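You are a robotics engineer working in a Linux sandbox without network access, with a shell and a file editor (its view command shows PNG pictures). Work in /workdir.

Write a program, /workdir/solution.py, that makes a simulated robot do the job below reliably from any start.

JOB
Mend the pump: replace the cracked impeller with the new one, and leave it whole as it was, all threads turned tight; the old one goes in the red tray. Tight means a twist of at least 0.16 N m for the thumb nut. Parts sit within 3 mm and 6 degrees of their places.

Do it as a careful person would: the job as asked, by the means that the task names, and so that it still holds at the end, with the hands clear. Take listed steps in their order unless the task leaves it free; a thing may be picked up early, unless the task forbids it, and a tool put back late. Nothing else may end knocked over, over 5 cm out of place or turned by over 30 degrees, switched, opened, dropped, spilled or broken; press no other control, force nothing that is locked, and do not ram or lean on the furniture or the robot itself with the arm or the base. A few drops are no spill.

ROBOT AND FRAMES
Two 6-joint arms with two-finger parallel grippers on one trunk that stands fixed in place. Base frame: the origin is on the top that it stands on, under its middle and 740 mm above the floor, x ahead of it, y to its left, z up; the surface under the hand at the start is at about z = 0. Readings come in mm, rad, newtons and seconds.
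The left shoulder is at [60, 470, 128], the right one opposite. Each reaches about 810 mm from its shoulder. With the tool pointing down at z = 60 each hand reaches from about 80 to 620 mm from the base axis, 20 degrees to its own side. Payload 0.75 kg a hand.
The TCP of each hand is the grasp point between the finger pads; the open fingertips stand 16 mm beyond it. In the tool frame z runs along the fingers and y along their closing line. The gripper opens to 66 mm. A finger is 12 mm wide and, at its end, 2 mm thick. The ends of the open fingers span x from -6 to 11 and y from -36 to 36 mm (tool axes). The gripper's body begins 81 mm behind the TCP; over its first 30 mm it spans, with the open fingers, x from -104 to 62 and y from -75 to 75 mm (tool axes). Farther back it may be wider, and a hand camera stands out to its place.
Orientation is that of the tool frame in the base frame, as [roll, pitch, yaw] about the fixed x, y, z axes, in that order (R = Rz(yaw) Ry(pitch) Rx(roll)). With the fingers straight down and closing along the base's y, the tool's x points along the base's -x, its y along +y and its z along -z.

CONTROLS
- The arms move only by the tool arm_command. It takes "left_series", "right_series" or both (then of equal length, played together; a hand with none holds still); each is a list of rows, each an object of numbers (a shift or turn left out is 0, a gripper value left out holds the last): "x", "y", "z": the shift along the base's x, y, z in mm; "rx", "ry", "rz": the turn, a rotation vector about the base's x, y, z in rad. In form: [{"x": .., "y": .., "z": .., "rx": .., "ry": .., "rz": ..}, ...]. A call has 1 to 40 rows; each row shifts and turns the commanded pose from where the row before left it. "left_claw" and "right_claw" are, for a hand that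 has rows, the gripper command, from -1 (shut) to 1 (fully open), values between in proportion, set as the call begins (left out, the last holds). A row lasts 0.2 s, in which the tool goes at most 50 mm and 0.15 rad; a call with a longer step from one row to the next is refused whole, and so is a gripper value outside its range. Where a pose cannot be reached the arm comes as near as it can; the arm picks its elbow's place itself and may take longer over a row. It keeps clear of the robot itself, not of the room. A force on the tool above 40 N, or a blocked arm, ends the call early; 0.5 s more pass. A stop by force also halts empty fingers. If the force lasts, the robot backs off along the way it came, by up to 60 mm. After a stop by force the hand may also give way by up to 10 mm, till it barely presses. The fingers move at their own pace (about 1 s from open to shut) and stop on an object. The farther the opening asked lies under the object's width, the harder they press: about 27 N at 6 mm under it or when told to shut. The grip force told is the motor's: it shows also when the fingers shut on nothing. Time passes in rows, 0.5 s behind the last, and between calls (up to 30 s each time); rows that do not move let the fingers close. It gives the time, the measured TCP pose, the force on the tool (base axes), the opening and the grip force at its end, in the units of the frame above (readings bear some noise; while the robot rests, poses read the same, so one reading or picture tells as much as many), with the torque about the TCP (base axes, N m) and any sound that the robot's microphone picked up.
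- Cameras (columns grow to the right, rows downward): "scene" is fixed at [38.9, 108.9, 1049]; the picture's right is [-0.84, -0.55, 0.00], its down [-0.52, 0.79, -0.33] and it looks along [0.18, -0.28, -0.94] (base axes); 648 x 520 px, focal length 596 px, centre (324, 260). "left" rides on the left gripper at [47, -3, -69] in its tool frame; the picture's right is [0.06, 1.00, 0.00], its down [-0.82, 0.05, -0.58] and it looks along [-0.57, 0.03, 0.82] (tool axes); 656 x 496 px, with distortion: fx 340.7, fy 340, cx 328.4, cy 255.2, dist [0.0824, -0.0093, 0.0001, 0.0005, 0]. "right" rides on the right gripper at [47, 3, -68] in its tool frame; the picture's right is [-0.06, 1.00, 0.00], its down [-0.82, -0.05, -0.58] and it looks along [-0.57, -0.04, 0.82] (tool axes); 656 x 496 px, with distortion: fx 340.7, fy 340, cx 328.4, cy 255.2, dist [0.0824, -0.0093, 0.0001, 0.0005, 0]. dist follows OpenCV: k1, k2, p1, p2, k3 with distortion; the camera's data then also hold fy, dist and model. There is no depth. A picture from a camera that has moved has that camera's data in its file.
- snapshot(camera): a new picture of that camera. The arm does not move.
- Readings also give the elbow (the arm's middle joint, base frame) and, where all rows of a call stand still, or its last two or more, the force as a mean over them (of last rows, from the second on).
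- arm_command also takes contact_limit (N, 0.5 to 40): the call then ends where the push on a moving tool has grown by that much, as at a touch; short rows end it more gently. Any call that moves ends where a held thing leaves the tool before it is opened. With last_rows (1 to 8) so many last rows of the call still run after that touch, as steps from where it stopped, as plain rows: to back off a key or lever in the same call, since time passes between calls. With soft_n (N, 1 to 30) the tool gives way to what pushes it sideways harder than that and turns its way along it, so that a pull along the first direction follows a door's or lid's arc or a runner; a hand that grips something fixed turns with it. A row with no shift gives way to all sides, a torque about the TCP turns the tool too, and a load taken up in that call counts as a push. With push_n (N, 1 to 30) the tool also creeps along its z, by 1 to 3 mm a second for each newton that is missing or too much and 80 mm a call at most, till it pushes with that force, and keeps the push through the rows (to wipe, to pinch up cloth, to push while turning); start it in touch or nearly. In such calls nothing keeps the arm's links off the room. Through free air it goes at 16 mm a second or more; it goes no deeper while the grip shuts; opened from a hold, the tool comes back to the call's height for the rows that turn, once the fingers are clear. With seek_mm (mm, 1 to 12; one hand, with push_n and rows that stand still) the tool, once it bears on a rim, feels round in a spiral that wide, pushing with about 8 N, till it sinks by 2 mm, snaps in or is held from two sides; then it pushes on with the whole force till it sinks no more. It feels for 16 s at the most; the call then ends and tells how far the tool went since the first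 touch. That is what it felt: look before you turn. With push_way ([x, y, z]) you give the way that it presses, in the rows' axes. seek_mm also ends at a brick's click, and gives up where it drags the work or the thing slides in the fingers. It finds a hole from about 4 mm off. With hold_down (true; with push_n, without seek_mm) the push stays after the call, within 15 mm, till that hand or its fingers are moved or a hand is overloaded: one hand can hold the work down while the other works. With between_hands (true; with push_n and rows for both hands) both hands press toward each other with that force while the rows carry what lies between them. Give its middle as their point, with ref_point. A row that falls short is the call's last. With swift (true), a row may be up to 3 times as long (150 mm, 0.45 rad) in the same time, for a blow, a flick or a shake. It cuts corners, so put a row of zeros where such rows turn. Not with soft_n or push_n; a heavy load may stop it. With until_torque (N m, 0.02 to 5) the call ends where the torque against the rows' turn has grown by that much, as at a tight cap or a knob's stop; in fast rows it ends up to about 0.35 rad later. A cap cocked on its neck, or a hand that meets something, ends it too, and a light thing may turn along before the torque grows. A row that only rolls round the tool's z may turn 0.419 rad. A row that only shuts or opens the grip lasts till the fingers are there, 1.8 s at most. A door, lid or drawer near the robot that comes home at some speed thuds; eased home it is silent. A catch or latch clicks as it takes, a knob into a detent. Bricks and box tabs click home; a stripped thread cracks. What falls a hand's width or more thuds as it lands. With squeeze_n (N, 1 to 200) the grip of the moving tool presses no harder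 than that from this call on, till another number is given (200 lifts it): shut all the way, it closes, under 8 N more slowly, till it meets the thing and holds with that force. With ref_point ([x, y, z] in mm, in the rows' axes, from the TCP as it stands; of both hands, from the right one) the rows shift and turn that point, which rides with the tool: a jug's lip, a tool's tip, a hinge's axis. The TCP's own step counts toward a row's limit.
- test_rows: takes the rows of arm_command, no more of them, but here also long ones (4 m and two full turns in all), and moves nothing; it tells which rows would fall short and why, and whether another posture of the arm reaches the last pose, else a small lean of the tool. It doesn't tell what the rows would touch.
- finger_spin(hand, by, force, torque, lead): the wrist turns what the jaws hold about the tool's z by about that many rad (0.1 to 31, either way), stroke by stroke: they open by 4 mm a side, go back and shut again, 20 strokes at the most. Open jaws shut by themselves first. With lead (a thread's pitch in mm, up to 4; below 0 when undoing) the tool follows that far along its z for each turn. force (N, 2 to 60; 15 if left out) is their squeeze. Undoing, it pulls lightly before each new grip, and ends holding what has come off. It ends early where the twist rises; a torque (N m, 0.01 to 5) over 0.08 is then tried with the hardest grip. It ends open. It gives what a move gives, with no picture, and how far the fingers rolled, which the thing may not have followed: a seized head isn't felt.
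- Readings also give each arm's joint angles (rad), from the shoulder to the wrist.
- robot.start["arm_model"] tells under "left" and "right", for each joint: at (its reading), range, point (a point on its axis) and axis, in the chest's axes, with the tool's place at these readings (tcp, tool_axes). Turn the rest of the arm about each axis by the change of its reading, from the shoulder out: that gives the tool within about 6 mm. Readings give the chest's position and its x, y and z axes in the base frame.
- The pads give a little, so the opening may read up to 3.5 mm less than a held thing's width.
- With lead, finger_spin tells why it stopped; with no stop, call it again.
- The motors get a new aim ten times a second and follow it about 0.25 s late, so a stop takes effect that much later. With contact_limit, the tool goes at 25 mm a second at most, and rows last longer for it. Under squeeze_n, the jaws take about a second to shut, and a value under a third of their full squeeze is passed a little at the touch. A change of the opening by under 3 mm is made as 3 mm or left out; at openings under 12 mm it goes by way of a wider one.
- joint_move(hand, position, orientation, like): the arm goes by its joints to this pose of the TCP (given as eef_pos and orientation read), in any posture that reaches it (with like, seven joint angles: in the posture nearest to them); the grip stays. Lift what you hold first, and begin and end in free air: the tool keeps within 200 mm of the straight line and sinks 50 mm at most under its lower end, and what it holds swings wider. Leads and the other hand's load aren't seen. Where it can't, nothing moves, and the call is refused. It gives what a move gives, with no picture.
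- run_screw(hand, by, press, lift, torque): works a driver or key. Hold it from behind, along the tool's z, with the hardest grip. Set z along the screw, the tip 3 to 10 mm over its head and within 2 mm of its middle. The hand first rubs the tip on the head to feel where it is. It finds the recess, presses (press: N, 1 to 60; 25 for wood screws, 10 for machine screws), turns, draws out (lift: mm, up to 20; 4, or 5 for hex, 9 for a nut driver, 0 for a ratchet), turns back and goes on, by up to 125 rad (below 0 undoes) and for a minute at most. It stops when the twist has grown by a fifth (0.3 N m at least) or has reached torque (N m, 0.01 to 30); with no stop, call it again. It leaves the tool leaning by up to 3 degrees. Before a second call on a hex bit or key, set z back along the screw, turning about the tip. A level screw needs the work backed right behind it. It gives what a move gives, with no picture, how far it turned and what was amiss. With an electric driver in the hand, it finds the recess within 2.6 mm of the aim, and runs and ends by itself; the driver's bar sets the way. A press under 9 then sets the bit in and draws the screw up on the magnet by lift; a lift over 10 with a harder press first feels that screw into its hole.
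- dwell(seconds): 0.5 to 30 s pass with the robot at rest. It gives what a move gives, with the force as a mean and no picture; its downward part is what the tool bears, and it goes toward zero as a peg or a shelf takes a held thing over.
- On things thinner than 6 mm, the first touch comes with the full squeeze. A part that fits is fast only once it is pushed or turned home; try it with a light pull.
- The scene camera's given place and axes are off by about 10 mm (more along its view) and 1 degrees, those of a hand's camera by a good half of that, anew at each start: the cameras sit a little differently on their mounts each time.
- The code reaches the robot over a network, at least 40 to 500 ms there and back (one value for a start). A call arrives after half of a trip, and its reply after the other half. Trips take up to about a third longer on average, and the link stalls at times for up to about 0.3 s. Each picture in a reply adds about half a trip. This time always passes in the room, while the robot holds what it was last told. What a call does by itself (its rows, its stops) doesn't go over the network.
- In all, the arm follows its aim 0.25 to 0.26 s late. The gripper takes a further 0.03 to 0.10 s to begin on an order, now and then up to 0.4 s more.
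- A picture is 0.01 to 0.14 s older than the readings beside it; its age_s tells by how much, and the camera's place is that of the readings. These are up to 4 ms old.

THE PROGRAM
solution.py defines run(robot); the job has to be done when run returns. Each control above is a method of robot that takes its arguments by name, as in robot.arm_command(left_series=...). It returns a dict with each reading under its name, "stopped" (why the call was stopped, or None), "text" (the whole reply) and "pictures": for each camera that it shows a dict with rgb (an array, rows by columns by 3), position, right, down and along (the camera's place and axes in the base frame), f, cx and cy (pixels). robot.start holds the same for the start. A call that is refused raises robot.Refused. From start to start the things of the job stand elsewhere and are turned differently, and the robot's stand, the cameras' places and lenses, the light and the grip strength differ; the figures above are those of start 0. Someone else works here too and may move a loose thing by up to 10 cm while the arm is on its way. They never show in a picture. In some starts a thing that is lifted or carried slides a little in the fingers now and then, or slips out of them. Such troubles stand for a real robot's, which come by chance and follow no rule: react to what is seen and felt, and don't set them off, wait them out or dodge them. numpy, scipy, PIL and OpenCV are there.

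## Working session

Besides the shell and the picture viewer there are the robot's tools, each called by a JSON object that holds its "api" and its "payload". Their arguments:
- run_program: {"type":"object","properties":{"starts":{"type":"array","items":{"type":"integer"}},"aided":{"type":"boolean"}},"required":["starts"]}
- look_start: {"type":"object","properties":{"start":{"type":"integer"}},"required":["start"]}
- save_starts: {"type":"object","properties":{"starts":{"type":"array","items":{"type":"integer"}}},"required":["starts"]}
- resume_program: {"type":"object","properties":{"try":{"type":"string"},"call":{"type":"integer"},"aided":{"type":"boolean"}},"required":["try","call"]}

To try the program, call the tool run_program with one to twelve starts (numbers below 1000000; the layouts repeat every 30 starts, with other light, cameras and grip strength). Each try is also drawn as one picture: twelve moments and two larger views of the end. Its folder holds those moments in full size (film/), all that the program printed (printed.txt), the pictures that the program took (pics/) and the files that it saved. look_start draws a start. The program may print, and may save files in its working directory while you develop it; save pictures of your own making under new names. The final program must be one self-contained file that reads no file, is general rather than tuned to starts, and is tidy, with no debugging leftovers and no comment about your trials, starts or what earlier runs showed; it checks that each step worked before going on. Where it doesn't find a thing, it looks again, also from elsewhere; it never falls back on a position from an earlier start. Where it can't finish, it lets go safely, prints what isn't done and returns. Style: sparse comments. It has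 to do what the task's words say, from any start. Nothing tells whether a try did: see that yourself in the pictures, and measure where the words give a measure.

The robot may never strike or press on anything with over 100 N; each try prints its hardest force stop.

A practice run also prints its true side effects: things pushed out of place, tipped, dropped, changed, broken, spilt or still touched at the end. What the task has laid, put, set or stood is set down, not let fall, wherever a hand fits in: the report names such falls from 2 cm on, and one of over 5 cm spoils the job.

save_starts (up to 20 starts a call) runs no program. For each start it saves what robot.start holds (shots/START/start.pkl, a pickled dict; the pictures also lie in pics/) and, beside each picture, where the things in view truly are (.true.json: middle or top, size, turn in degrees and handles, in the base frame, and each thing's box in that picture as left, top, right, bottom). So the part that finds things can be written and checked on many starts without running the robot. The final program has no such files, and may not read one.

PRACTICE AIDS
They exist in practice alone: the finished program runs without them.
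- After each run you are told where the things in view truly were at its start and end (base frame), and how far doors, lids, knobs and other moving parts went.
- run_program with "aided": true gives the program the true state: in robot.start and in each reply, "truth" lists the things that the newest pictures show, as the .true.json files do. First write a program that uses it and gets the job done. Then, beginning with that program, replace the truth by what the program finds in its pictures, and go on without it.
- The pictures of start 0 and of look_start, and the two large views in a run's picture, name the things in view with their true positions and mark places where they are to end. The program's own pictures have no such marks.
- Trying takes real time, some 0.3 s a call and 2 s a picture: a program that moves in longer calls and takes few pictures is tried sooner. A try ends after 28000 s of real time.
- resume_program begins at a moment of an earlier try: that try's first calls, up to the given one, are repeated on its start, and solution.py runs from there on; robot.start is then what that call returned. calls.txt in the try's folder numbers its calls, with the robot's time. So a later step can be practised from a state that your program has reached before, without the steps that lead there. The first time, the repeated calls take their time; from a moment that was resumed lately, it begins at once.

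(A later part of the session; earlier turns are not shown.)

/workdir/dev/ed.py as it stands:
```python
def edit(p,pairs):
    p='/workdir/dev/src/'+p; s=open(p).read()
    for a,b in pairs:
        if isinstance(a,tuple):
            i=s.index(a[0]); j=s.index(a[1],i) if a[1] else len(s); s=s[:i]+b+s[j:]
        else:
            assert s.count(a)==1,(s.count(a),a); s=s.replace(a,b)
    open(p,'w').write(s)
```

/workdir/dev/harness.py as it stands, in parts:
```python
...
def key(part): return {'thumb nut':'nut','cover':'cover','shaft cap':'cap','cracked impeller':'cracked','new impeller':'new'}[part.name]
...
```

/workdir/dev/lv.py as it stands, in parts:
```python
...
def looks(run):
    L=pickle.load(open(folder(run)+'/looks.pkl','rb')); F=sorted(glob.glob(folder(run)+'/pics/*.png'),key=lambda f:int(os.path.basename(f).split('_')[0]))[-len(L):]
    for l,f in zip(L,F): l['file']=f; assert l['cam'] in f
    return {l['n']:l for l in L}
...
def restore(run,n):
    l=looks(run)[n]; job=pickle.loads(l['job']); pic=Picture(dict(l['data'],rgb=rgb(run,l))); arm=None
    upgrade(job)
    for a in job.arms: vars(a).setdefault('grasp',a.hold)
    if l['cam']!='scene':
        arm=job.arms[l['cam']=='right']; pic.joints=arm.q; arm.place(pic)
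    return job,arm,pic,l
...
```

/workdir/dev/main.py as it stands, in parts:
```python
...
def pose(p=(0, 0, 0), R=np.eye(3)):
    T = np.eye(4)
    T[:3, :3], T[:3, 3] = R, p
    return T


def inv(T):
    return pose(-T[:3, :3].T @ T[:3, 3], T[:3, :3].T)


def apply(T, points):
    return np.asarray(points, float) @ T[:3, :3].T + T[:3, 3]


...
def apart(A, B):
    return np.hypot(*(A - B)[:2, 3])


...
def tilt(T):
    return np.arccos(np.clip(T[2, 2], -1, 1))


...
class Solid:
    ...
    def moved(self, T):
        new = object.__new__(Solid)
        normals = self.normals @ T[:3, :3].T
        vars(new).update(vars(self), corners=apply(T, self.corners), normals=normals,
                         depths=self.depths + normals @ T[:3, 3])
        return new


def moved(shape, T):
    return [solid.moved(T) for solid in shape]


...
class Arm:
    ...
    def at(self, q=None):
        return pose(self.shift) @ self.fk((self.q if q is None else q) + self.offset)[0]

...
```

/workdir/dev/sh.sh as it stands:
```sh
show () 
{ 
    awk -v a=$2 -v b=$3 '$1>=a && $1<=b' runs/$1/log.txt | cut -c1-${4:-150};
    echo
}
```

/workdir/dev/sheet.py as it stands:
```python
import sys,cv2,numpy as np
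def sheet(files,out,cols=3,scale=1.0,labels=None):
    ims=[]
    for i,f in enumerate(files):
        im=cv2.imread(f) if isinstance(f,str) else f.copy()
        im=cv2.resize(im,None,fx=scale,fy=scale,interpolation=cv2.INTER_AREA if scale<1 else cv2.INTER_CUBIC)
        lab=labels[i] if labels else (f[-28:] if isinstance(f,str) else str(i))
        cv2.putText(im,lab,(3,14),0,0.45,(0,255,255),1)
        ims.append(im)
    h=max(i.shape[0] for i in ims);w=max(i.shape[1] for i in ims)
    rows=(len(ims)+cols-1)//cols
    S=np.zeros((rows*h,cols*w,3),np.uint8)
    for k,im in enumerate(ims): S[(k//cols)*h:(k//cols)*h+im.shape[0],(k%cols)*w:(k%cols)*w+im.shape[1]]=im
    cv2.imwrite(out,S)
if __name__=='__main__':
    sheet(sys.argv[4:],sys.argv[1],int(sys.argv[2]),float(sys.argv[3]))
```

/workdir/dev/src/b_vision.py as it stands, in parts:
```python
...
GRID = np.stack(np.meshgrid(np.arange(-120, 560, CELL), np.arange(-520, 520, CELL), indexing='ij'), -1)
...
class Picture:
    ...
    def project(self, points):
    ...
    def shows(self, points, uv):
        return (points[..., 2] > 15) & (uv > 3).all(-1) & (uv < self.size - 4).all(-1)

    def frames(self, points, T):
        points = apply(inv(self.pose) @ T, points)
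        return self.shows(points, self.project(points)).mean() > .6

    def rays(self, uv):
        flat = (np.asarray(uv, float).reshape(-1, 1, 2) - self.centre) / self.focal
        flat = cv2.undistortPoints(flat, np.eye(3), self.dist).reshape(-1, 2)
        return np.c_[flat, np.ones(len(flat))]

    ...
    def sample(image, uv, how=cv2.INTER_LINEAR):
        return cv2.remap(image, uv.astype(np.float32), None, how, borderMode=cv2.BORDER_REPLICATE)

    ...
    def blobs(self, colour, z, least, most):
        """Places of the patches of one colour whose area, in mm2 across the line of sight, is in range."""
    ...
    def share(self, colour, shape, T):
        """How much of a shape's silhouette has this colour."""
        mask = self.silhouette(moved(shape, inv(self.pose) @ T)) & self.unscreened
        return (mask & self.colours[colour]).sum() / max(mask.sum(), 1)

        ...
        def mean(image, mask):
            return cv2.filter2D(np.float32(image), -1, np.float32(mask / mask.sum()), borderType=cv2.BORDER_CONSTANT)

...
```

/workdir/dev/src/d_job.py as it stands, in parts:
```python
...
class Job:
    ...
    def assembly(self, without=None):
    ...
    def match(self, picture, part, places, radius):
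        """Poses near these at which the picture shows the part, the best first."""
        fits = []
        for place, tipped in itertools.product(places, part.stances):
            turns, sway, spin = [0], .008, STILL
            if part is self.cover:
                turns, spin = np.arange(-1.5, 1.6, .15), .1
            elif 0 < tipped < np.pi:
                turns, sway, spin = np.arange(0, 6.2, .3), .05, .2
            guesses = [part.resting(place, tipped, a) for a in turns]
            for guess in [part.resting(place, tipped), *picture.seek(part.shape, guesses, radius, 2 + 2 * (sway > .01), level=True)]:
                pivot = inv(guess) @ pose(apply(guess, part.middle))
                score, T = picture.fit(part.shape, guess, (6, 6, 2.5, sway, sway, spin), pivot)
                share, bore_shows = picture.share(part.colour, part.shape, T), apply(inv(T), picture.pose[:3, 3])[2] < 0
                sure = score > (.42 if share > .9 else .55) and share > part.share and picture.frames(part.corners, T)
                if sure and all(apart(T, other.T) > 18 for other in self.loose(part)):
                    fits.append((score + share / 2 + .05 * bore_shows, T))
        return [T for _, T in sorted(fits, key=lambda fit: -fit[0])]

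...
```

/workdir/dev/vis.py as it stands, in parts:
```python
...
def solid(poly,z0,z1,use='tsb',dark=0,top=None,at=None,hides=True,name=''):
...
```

```bash
cd /workdir; . dev/sh.sh; show 049_start93 190 236 200 | grep -v "look\|calibrate\|settle"; grep -n "!!" runs/049_start93/log.txt | cut -c1-200; cd dev; python lv.py 49.93 4 .7 190-236
```

```text
190  348    measure thumb nut sc 0.07 None believed 12.01 thumb_n[101,170,16]/-138/0 thumb_n[280,212,16]/32/180
190  348   search
191  350    travel [216. 160. 170.] err [-0.1  0.9 -2.   0.1  0.3  0.2] push 1.3
192  350    match thumb nut NONE thumb_n[101,170,16]/-138/0 thumb_n[280,212,16]/32/180
192  350    match thumb nut [191.5  72.3  30.3] yaw 143 tilt 180 sc 0.65 share 0.90 thumb_n[101,170,16]/-138/0 thumb_n[280,212,16]/32/180
192  350   stand_up
193  353    travel [183.5  96.5 127.8] err [ 0.   1.9  0.7  0.1 -0.3  0.1] push 0.1
194  353    match thumb nut [209.4  62.7   7.9] yaw 142 tilt 75 sc 0.48 share 0.94 thumb_n[101,170,16]/-138/0 thumb_n[280,212,16]/32/180
194  353   shift
195  357    travel [214.7  95.8  79.9] err [-0.1 -0.   1.2  0.1  0.  -0. ] push 1.2
196  357    match thumb nut NONE thumb_n[101,170,16]/-138/0 thumb_n[280,212,16]/32/180
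196  357    match thumb nut NONE thumb_n[101,170,16]/-138/0 thumb_n[280,212,16]/32/180
196  357 ## trouble the thumb nut is not where it was
196  357   recover
196  357   back_off
198  361    move [214.4  96.  127.8] err [-0.7 -0.5  2.1 -0.1  0.2  0.3] push -2.9
198  361   find_pump
199  364    travel [180.5 100.2 250. ] err [-1.  -0.8 -0.3 -0.2  0.3  0.2] push -3.0
200  364   check_seat
201  367    travel [229.5  13.3 165.5] err [ 1.9  1.1  1.7 -0.2 -0.1  0.3] push -1.3
202  367    measure thumb nut sc 0.07 None believed 12.01 thumb_n[101,170,16]/-138/0 thumb_n[280,212,16]/32/180
202  367   search
203  369    travel [197.7  94.6 170. ] err [-0.4 -0.6 -0.5 -0.   0.1 -0.2] push 0.8
204  369    match thumb nut NONE thumb_n[101,170,16]/-138/0 thumb_n[280,212,16]/32/180
204  369    match thumb nut NONE thumb_n[101,170,16]/-138/0 thumb_n[280,212,16]/32/180
204  369   scene
207  376    travel [ 88.4 200.  170. ] err [ 0.3  1.1 -1.6  0.4 -0.2 -0.2] push -0.7
208  376    match thumb nut [101.  142.2   9.1] yaw 105 tilt 71 sc 0.53 share 0.83 thumb_n[101,170,16]/-138/0 thumb_n[280,212,16]/32/180
208  376   stand_up
209  379    travel [ 98.9 159.1  85. ] err [ 0.4  0.2 -0.5  0.1  0.3 -0. ] push 2.0
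210  379    match thumb nut NONE thumb_n[101,170,16]/-138/0 thumb_n[280,212,16]/32/180
210  379    match thumb nut [151.9  86.5   7. ] yaw -66 tilt 74 sc 0.41 share 0.98 thumb_n[101,170,16]/-138/0 thumb_n[280,212,16]/32/180
210  379   shift
211  383 !! arm_command ['stopped in row 15 (left hand): the force on the tool passed its limit at 62 N (the readings are from after the stop); the commanded pose is now the measured one']
211  383 ## trouble the left arm was stopped
211  383   recover
211  383   back_off
213  385    move [135.7  84.5 127.8] err [ 0.9  3.7 -5.9  0.9 -0.3  0.1] push -2.2
214  386   find_pump
215  389    travel [180.2 100.3 250. ] err [ 0.5 -0.4  0.8  0.2 -0.3  0.2] push -2.1
216  389   check_seat
217  392    travel [229.2  13.5 165.6] err [-0.4  0.2  2.9 -0.2  0.1  0.2] push -1.8
218  392    measure thumb nut sc 0.07 None believed 12.01 thumb_n[101,170,16]/-138/0 thumb_n[280,212,16]/32/180
218  392   search
219  395    travel [144.  119.5 170. ] err [-0.4  0.9 -0.9 -0.2 -0.2 -0.2] push 1.2
220  395    match thumb nut NONE thumb_n[101,170,16]/-138/0 thumb_n[280,212,16]/32/180
220  395    match thumb nut [ 119.4 -441.9    7.8] yaw 54 tilt 75 sc 0.43 share 0.98 thumb_n[101,170,16]/-138/0 thumb_n[280,212,16]/32/180
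220  395   stand_up
222  400 !! arm_command ["right hand out of reach, approached as far as the arm can: row 9 (row 9: the arm would meet the robot's body; short by 12.0 mm and 0.035 rad)"]
222  400 ## trouble the right arm was stopped
222  400   recover
222  400   back_off
224  402    move [ 125.  -447.8  127.8] err [-0.  -0.5 -2.4 -0.6  1.5 -0.5] push -2.2
225  403   find_pump
226  409    travel [182.3   4.9 250. ] err [ 1.2 -0.3  4.5  0.7  0.1 -0.1] push -3.0
227  409   check_seat
229  416    travel [229.3  11.2 164.3] err [ 0.4 -0.1  1.9  0.  -0.4 -0.3] push -2.4
230  416    measure thumb nut sc 0.10 None believed 12.01 thumb_n[101,170,16]/-138/0 thumb_n[280,212,16]/32/180
230  416   search
232  422    travel [  90.6 -460.1  170. ] err [ 1.   1.3 -1.5 -0.9  1.4  0.7] push 0.5
233  422    match thumb nut NONE thumb_n[101,170,16]/-138/0 thumb_n[280,212,16]/32/180
233  422    match thumb nut NONE thumb_n[101,170,16]/-138/0 thumb_n[280,212,16]/32/180
233  422   scene
236  428    travel [ 88.4 200.  170. ] err [ 0.2  0.1 -3.6  0.4  0.   0.2] push -1.4

63:211  383 !! arm_command ['stopped in row 15 (left hand): the force on the tool passed its limit at 62 N (the readings are from after the stop); the commanded pose is now the measured one']
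81:222  400 !! arm_command ["right hand out of reach, approached as far as the arm can: row 9 (row 9: the arm would meet the robot's body; short by 12.0 mm and 0.035 rad)"]
158:297  543 !! arm_command ['heard: thud']
238:378  685 !! arm_command ['heard: thud']
```

View /workdir/dev/a.png

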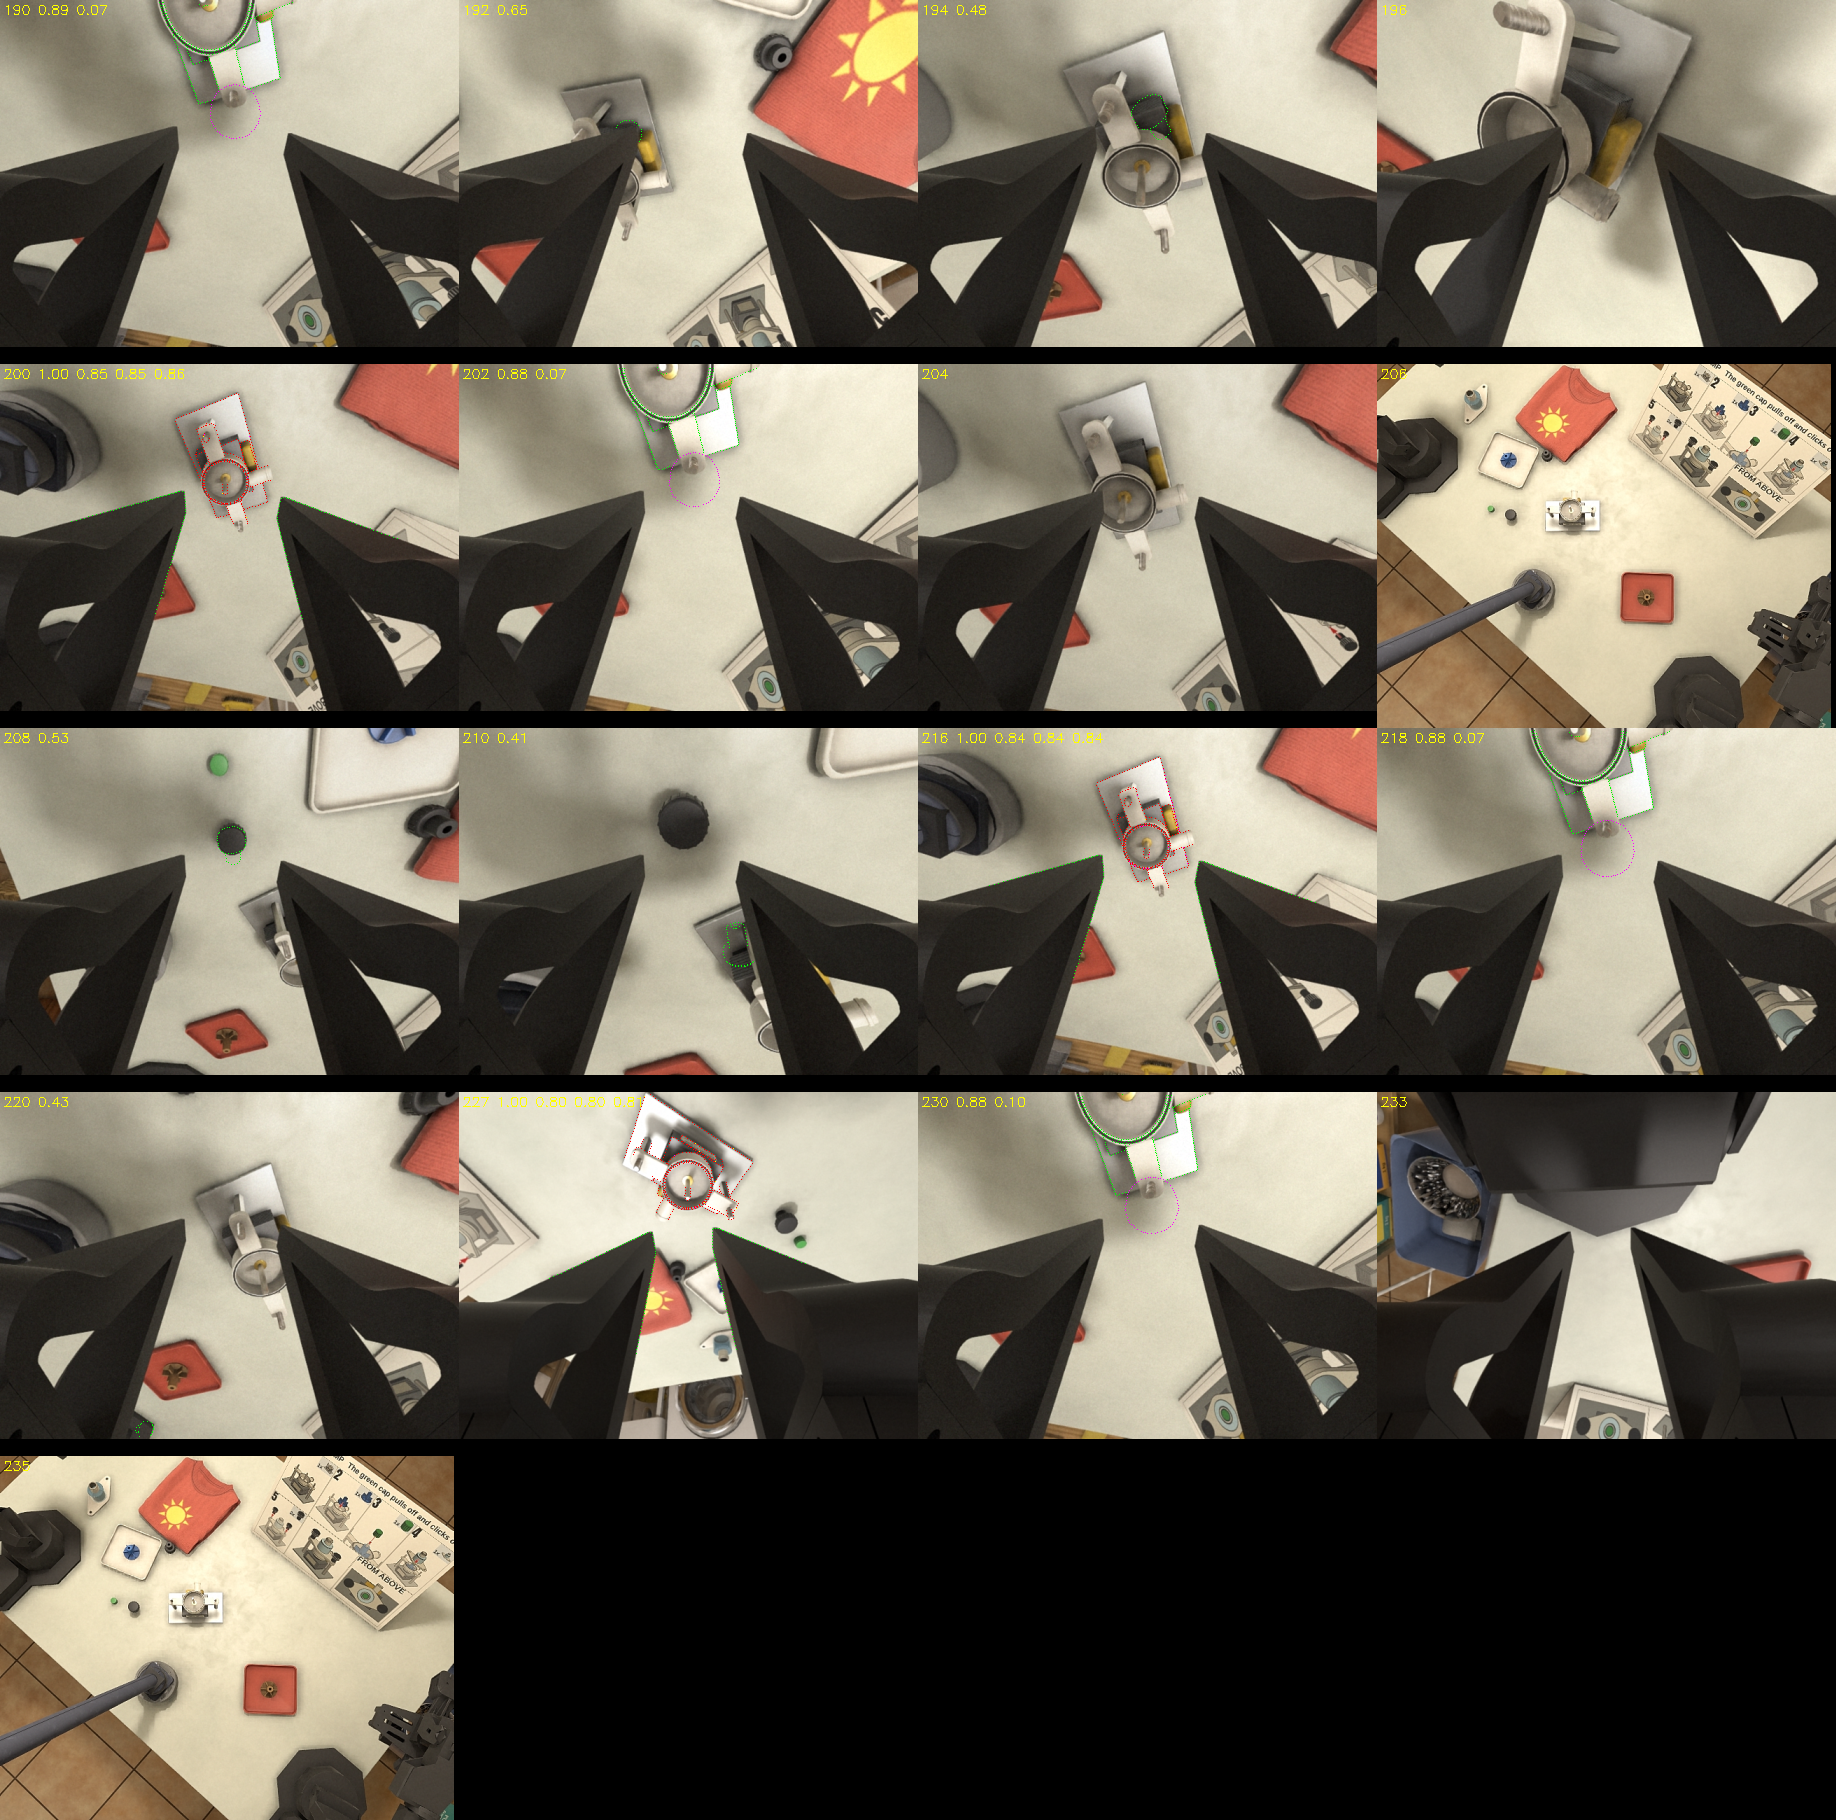

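```bash
cd /workdir/dev; python - <<'E'
from ed import edit
edit('b_vision.py',[
(('    def frames','    def rays'),'''    def sees(self, points):
        """Which of these points are in the picture and not behind the screen."""
        points = apply(inv(self.pose), points)
        uv = self.project(points)
        return self.shows(points, uv) & (self.sample(self.unscreened, np.atleast_3d(uv.T).T, cv2.INTER_NEAREST) > 0).reshape(uv.shape[:-1])

    def block(self, shape, T):
        self.screen += [solid for solid in moved(shape, inv(self.pose) @ T) if solid.corners[:, 2].min() > 15]

''')])
edit('b_vision.py',[("""        return self.shows(points, uv) & (self.sample(self.unscreened, np.atleast_3d(uv.T).T, cv2.INTER_NEAREST) > 0).reshape(uv.shape[:-1])
""","""        return self.shows(points, uv) & (self.sample(self.unscreened, uv[None], cv2.INTER_NEAREST)[0] > 0)
""")])
edit('d_job.py',[("picture.frames(part.corners, T)","picture.sees(apply(T, part.corners)).mean() > .1")])
E
python build.py none
cat > an32.py <<'E'
# all hypotheses around truth and at all blobs: score, share, visible
import sys,re,glob,multiprocessing as mp,time
from lv import *
def one(d):
    run='%d.%s'%(int(d.split('/')[-1][:3]),d.split('start')[-1]); out=[]; done=set()
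    for line in open(d+'/log.txt'):
        m=re.match(r'\s*(\d+)\s+\d+\s+match (.*?) (\[|NONE)',line)
        if not m or int(m[1]) not in looks(run) or m[1] in done or m[1]=='18': continue
        n=int(m[1]); done.add(m[1]); job,arm,pic,l=restore(run,n)
        if arm is None: continue
        job.free=np.ones(GRID.shape[:2]); pic.block(job.assembly(),job.pump)
        cands=[q for q in job.parts if q.name==m[2] and not q.fitted and q.T is not None]
        if not cands: continue
        part=min(cands,key=lambda q:apart(q.T,arm.at()))
        job.loose=lambda but:[]
        truth=[t for t in l['truth'] if key(part) in t['name'] and 'tilt' in t]
        part.stances=list(part.pinches)
        area = part.radius * max(part.radius, part.height / 2)
        places=[part.T]+[pose([*p[:2],0]) for p in pic.blobs(part.colour, part.floor + part.height / 3, .6 * part.share * area, 8 * area)][:8]
        got=[]
        def fit(shape,guess,*a,f=pic.fit):
            s,T=f(shape,guess,*a); got.append((s,T)); return s,T
        pic.fit=fit; job.match(pic,part,places,50)
        best={}
        for s,T in got:
            sh=pic.share(part.colour,part.shape,T); v=pic.sees(apply(T,part.corners)).mean(); mid=apply(T,part.middle)
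            if sh<part.share or s<.35: continue
            near=[i for i,t in enumerate(truth) if np.hypot(*(mid[:2]-t['centre'][:2]))<30]
            k=('true',near[0]) if near else ('false',tuple((mid[:2]//60).astype(int)))
            r=s+sh/2+.05*(apply(inv(T),pic.pose[:3,3])[2]<0)
            if k not in best or r>best[k][0]: best[k]=(r,s,sh,v,np.degrees(tilt(T)),truth[near[0]]['tilt'] if near else -1,mid,apart(T,pic.pose)/pic.pose[2,3],apart(T,part.T)<30)
        for k,b in best.items(): out.append((part.name,k[0],run,n,*b))
    return out
if __name__=='__main__':
    with mp.Pool(2) as p: res=sum(p.map(one,sorted(glob.glob('/workdir/runs/04[46789]_*')),1),[])
    pickle.dump(res,open('an32.pkl','wb'))
E
time python an32.py; cat > an33.py <<'E'
import pickle,numpy as np
res=pickle.load(open('an32.pkl','rb'))
for name in ('thumb nut','shaft cap','new impeller','cracked impeller','cover'):
    print('==',name)
    for lab,f in (('up',lambda r:r[9]<20),('fallen',lambda r:r[9]>=20)):
        t=[r for r in res if r[0]==name and r[1]=='true' and f(r) and r[12]]
        if t:
            a=np.array([r[5:8] for r in t]); print(lab,len(t),'score',np.percentile(a[:,0],[0,5,25,50]).round(2),'share',np.percentile(a[:,1],[0,5,25]).round(2),'vis',np.percentile(a[:,2],[0,5,25]).round(2))
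    for r in res:
        if r[0]==name and (r[1]=='false' and r[5]>.5 and r[7]>.3 or r[1]=='true' and abs(r[8]-r[9])>25 and r[7]>.3): print('  ',r[1:4],'sc %.2f sh %.2f v %.2f tilt %.0f true %d'%r[5:10],r[10].round(),'slant %.1f'%r[11])
E
python an33.py
```

```text
== thumb nut
up 112 score [0.65 0.75 0.81 0.85] share [0.85 0.94 0.99] vis [0.96 1.   1.  ]
fallen 36 score [0.56 0.57 0.68 0.76] share [0.96 0.97 0.98] vis [0.25 0.54 1.  ]
   ('false', '44.107', 280) sc 0.59 sh 0.99 v 0.86 tilt 75 true -1 [161. -55.  13.] slant 2.2
   ('false', '44.109', 65) sc 0.62 sh 1.00 v 0.38 tilt 0 true -1 [491. -44.  16.] slant 3.1
   ('false', '44.109', 122) sc 0.58 sh 1.00 v 0.38 tilt 0 true -1 [459.  37.  16.] slant 3.1
   ('false', '44.109', 286) sc 0.65 sh 1.00 v 0.48 tilt 74 true -1 [543. -86.  12.] slant 2.9
   ('false', '44.109', 359) sc 0.73 sh 1.00 v 0.39 tilt 180 true -1 [532. -12.  15.] slant 3.0
   ('false', '44.110', 293) sc 0.65 sh 0.39 v 0.41 tilt 75 true -1 [ 436. -305.   12.] slant 2.6
   ('false', '44.110', 386) sc 0.54 sh 0.34 v 0.38 tilt 74 true -1 [ 445. -168.   12.] slant 1.1
   ('false', '44.110', 386) sc 0.52 sh 0.55 v 0.61 tilt 73 true -1 [591.  69.  12.] slant 2.5
   ('false', '44.86', 73) sc 0.54 sh 0.60 v 1.00 tilt 75 true -1 [ 432. -224.   11.] slant 1.6
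   ('false', '44.86', 73) sc 0.61 sh 0.63 v 0.49 tilt 75 true -1 [470. -99.  12.] slant 1.3
   ('false', '44.86', 73) sc 0.53 sh 0.81 v 1.00 tilt 74 true -1 [ 526. -261.   12.] slant 1.9
   ('false', '44.86', 75) sc 0.53 sh 0.34 v 0.82 tilt 72 true -1 [394. -39.  12.] slant 1.1
   ('false', '44.86', 75) sc 0.67 sh 0.71 v 0.62 tilt 75 true -1 [ 511. -136.   11.] slant 2.0
   ('false', '44.86', 94) sc 0.62 sh 0.77 v 1.00 tilt 75 true -1 [ 527. -260.   12.] slant 1.9
   ('false', '44.86', 96) sc 0.52 sh 0.32 v 1.00 tilt 71 true -1 [392. -37.  12.] slant 1.1
   ('false', '44.86', 96) sc 0.51 sh 0.78 v 1.00 tilt 74 true -1 [ 407. -191.   12.] slant 2.0
   ('false', '44.86', 114) sc 0.58 sh 0.48 v 0.62 tilt 75 true -1 [418. -53.  13.] slant 1.5
   ('false', '44.86', 326) sc 0.67 sh 0.74 v 0.62 tilt 75 true -1 [ 508. -132.   11.] slant 2.0
   ('false', '44.86', 419) sc 0.63 sh 0.47 v 0.50 tilt 74 true -1 [538.  85.  13.] slant 2.5
   ('false', '44.87', 249) sc 0.75 sh 0.83 v 0.31 tilt 75 true -1 [ 492. -292.   12.] slant 2.6
   ('false', '44.87', 251) sc 0.51 sh 0.39 v 0.62 tilt 76 true -1 [522. -32.  12.] slant 1.7
   ('false', '44.87', 251) sc 0.62 sh 0.82 v 0.74 tilt 75 true -1 [ 523. -212.   12.] slant 2.2
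   ('false', '44.87', 251) sc 0.58 sh 0.83 v 0.36 tilt 75 true -1 [ 488. -278.   12.] slant 2.4
   ('false', '44.87', 326) sc 0.80 sh 0.87 v 0.36 tilt 75 true -1 [  8. -92.  12.] slant 2.2
   ('false', '44.88', 389) sc 0.56 sh 0.96 v 0.40 tilt 74 true -1 [511.  60.  12.] slant 1.6
   ('false', '44.89', 115) sc 0.58 sh 0.43 v 0.40 tilt 180 true -1 [447. -20.  15.] slant 2.1
   ('false', '44.89', 272) sc 0.52 sh 0.38 v 1.00 tilt 180 true -1 [451. 130.  17.] slant 2.0
   ('false', '44.91', 64) sc 0.64 sh 1.00 v 0.38 tilt 0 true -1 [ 416. -198.   16.] slant 2.4
   ('false', '44.91', 283) sc 0.59 sh 0.88 v 0.46 tilt 180 true -1 [ 565. -227.   15.] slant 2.6
   ('false', '44.91', 283) sc 0.54 sh 0.59 v 0.73 tilt 74 true -1 [ 427. -302.   11.] slant 2.5
   ('false', '44.91', 286) sc 0.57 sh 0.40 v 0.38 tilt 0 true -1 [ 429. -117.   15.] slant 2.6
   ('false', '44.91', 297) sc 0.61 sh 0.37 v 1.00 tilt 78 true -1 [ 432. -263.    9.] slant 0.6
   ('false', '44.91', 297) sc 0.63 sh 0.94 v 0.73 tilt 76 true -1 [478. -39.  13.] slant 1.2
   ('false', '44.91', 297) sc 0.53 sh 0.92 v 0.98 tilt 75 true -1 [488. -29.  13.] slant 1.5
   ('false', '44.91', 307) sc 0.55 sh 0.96 v 1.00 tilt 74 true -1 [ 429. -188.   13.] slant 0.5
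   ('false', '44.91', 307) sc 0.57 sh 0.30 v 1.00 tilt 0 true -1 [ 413. -250.   17.] slant 0.3
   ('false', '44.91', 307) sc 0.55 sh 0.42 v 0.48 tilt 75 true -1 [ 532. -356.   12.] slant 0.9
   ('false', '44.91', 307) sc 0.61 sh 0.43 v 0.45 tilt 0 true -1 [ 529. -293.   15.] slant 0.8
   ('false', '44.91', 409) sc 0.69 sh 0.50 v 0.34 tilt 75 true -1 [406. -98.  14.] slant 1.0
   ('false', '44.93', 110) sc 0.53 sh 0.43 v 0.62 tilt 76 true -1 [517. -16.  12.] slant 1.8
   ('false', '44.93', 341) sc 0.54 sh 0.30 v 0.82 tilt 76 true -1 [480.   1.  12.] slant 1.2
   ('false', '44.93', 341) sc 0.52 sh 0.93 v 1.00 tilt 74 true -1 [ 525. -190.   12.] slant 2.1
   ('false', '46.93', 187) sc 0.51 sh 0.94 v 0.88 tilt 75 true -1 [ 527. -190.   13.] slant 2.1
   ('false', '46.93', 187) sc 0.55 sh 0.68 v 0.62 tilt 75 true -1 [608. -76.  13.] slant 2.1
   ('true', '46.93', 214) sc 0.40 sh 0.82 v 1.00 tilt 74 true 0 [376. 350.  13.] slant 0.5
   ('false', '47.93', 202) sc 0.53 sh 0.37 v 0.34 tilt 74 true -1 [-277.   64.   12.] slant 1.2
   ('false', '47.93', 206) sc 0.62 sh 0.37 v 0.52 tilt 74 true -1 [ 16. -56.  12.] slant 1.5
   ('false', '47.93', 229) sc 0.67 sh 0.48 v 0.34 tilt 74 true -1 [519. 660.  11.] slant 3.5
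   ('false', '47.93', 229) sc 0.54 sh 0.84 v 0.38 tilt 0 true -1 [640. 304.  19.] slant 5.2
   ('false', '47.93', 348) sc 0.53 sh 0.55 v 0.68 tilt 75 true -1 [609. -80.  11.] slant 2.1
   ('false', '47.93', 386) sc 0.73 sh 0.40 v 0.49 tilt 74 true -1 [276. -41.  11.] slant 1.8
   ('false', '48.93', 173) sc 0.61 sh 0.95 v 0.88 tilt 75 true -1 [ 527. -189.   13.] slant 2.2
   ('false', '48.93', 173) sc 0.51 sh 0.53 v 0.96 tilt 77 true -1 [608. -79.  11.] slant 2.0
   ('false', '48.93', 176) sc 0.55 sh 0.60 v 0.62 tilt 75 true -1 [510. -19.  12.] slant 2.4
   ('false', '48.93', 192) sc 0.64 sh 0.53 v 1.00 tilt 75 true -1 [ 509. -177.   12.] slant 2.0
   ('false', '48.93', 192) sc 0.56 sh 0.93 v 1.00 tilt 75 true -1 [ 538. -188.   10.] slant 2.1
   ('false', '48.93', 192) sc 0.61 sh 0.80 v 0.71 tilt 75 true -1 [ 544. -298.   13.] slant 2.4
   ('false', '48.93', 192) sc 0.56 sh 0.81 v 0.62 tilt 180 true -1 [ 546. -301.   16.] slant 2.5
   ('false', '48.93', 192) sc 0.67 sh 0.78 v 0.41 tilt 0 true -1 [ 675. -223.   15.] slant 2.6
   ('false', '48.93', 214) sc 0.58 sh 0.94 v 0.57 tilt 75 true -1 [396. 685.  11.] slant 4.2
   ('false', '49.93', 173) sc 0.61 sh 0.31 v 0.75 tilt 73 true -1 [481.   2.  13.] slant 1.2
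   ('false', '49.93', 173) sc 0.53 sh 0.95 v 0.97 tilt 75 true -1 [ 523. -184.   12.] slant 2.2
   ('false', '49.93', 176) sc 0.60 sh 0.60 v 0.58 tilt 75 true -1 [509. -19.  13.] slant 2.4
   ('false', '49.93', 192) sc 0.59 sh 0.93 v 1.00 tilt 74 true -1 [ 539. -186.   11.] slant 2.1
   ('false', '49.93', 192) sc 0.58 sh 0.53 v 1.00 tilt 75 true -1 [ 510. -177.   11.] slant 2.0
   ('false', '49.93', 192) sc 0.73 sh 0.67 v 0.79 tilt 75 true -1 [ 546. -290.   12.] slant 2.4
   ('false', '49.93', 192) sc 0.65 sh 0.82 v 0.65 tilt 75 true -1 [ 545. -302.   12.] slant 2.4
   ('false', '49.93', 192) sc 0.75 sh 0.79 v 0.40 tilt 0 true -1 [ 677. -223.   16.] slant 2.6
   ('false', '49.93', 192) sc 0.54 sh 0.31 v 0.50 tilt 75 true -1 [ 625. -279.   12.] slant 2.6
   ('false', '49.93', 192) sc 0.54 sh 0.33 v 0.51 tilt 75 true -1 [ 489. -347.   12.] slant 2.6
   ('false', '49.93', 194) sc 0.59 sh 0.69 v 0.66 tilt 75 true -1 [ 491. -243.   12.] slant 2.4
   ('false', '49.93', 204) sc 0.78 sh 0.88 v 0.63 tilt 75 true -1 [ 546. -271.   14.] slant 2.2
   ('false', '49.93', 233) sc 0.76 sh 0.99 v 1.00 tilt 75 true -1 [ 615. -250.   11.] slant 2.6
   ('false', '49.93', 257) sc 0.88 sh 0.62 v 0.38 tilt 0 true -1 [497. 677.  15.] slant 3.2
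   ('false', '49.93', 257) sc 0.61 sh 0.64 v 0.39 tilt 76 true -1 [409. 661.  12.] slant 3.0
   ('false', '49.93', 257) sc 0.54 sh 0.64 v 0.95 tilt 180 true -1 [215. 881.  14.] slant 5.6
   ('false', '49.93', 259) sc 0.57 sh 0.64 v 0.38 tilt 0 true -1 [520. 679.  14.] slant 4.1
   ('false', '49.93', 273) sc 0.59 sh 0.85 v 0.92 tilt 74 true -1 [428. 671.  13.] slant 3.9
   ('false', '49.93', 273) sc 0.57 sh 0.49 v 0.38 tilt 0 true -1 [ 43. 730.  16.] slant 6.0
   ('false', '49.93', 273) sc 0.80 sh 0.48 v 0.54 tilt 75 true -1 [ 54. 707.  12.] slant 5.8
   ('false', '49.93', 275) sc 0.54 sh 0.62 v 0.62 tilt 74 true -1 [429. 673.  11.] slant 4.6
   ('false', '49.93', 275) sc 0.71 sh 0.31 v 1.00 tilt 75 true -1 [ 566. 1415.   47.] slant 16.7
   ('false', '49.93', 275) sc 0.56 sh 0.32 v 0.96 tilt 74 true -1 [ 564. 1368.   45.] slant 16.0
   ('false', '49.93', 275) sc 0.53 sh 0.55 v 1.00 tilt 74 true -1 [ 424. 1298.   14.] slant 14.6
   ('false', '49.93', 424) sc 0.56 sh 0.35 v 0.36 tilt 75 true -1 [684. 646.  12.] slant 2.3
== shaft cap
up 56 score [0.76 0.85 0.9  0.94] share [0.37 0.63 0.75] vis [1. 1. 1.]
fallen 34 score [0.82 0.86 0.93 0.97] share [0.66 0.76 0.81] vis [1. 1. 1.]
   ('true', '49.93', 311) sc 1.00 sh 0.66 v 1.00 tilt 0 true 180 [  55. -109.    7.] slant 0.4
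   ('false', '49.93', 328) sc 0.97 sh 0.85 v 1.00 tilt 180 true -1 [ 419. -519.    6.] slant 0.4
   ('false', '49.93', 330) sc 1.00 sh 0.82 v 1.00 tilt 0 true -1 [ 418. -519.    8.] slant 1.8
   ('false', '49.93', 332) sc 1.00 sh 0.82 v 1.00 tilt 0 true -1 [ 418. -520.    9.] slant 2.0
== new impeller
up 48 score [0.73 0.76 0.83 0.86] share [0.91 0.92 0.95] vis [0.88 0.92 0.93]
fallen 13 score [0.76 0.79 0.81 0.85] share [0.86 0.87 0.91] vis [0.9 0.9 1. ]
   ('false', '44.110', 198) sc 0.64 sh 0.82 v 0.46 tilt 0 true -1 [ 282. -284.   20.] slant 2.6
   ('false', '44.89', 182) sc 0.66 sh 0.90 v 0.38 tilt 121 true -1 [ 265. -256.   18.] slant 1.2
   ('false', '44.89', 184) sc 0.62 sh 0.84 v 0.77 tilt 119 true -1 [ 271. -247.   18.] slant 1.1
   ('false', '49.93', 470) sc 0.61 sh 0.85 v 1.00 tilt 120 true -1 [ 426. -417.  145.] slant 16.2
== cracked impeller
up 12 score [0.67 0.68 0.73 0.77] share [0.94 0.95 0.95] vis [1. 1. 1.]
== cover
up 36 score [0.64 0.76 0.89 0.94] share [0.19 0.2  0.21] vis [0.98 0.98 0.98]
real	2m22.874s
user	4m10.494s
sys	0m1.896s
```

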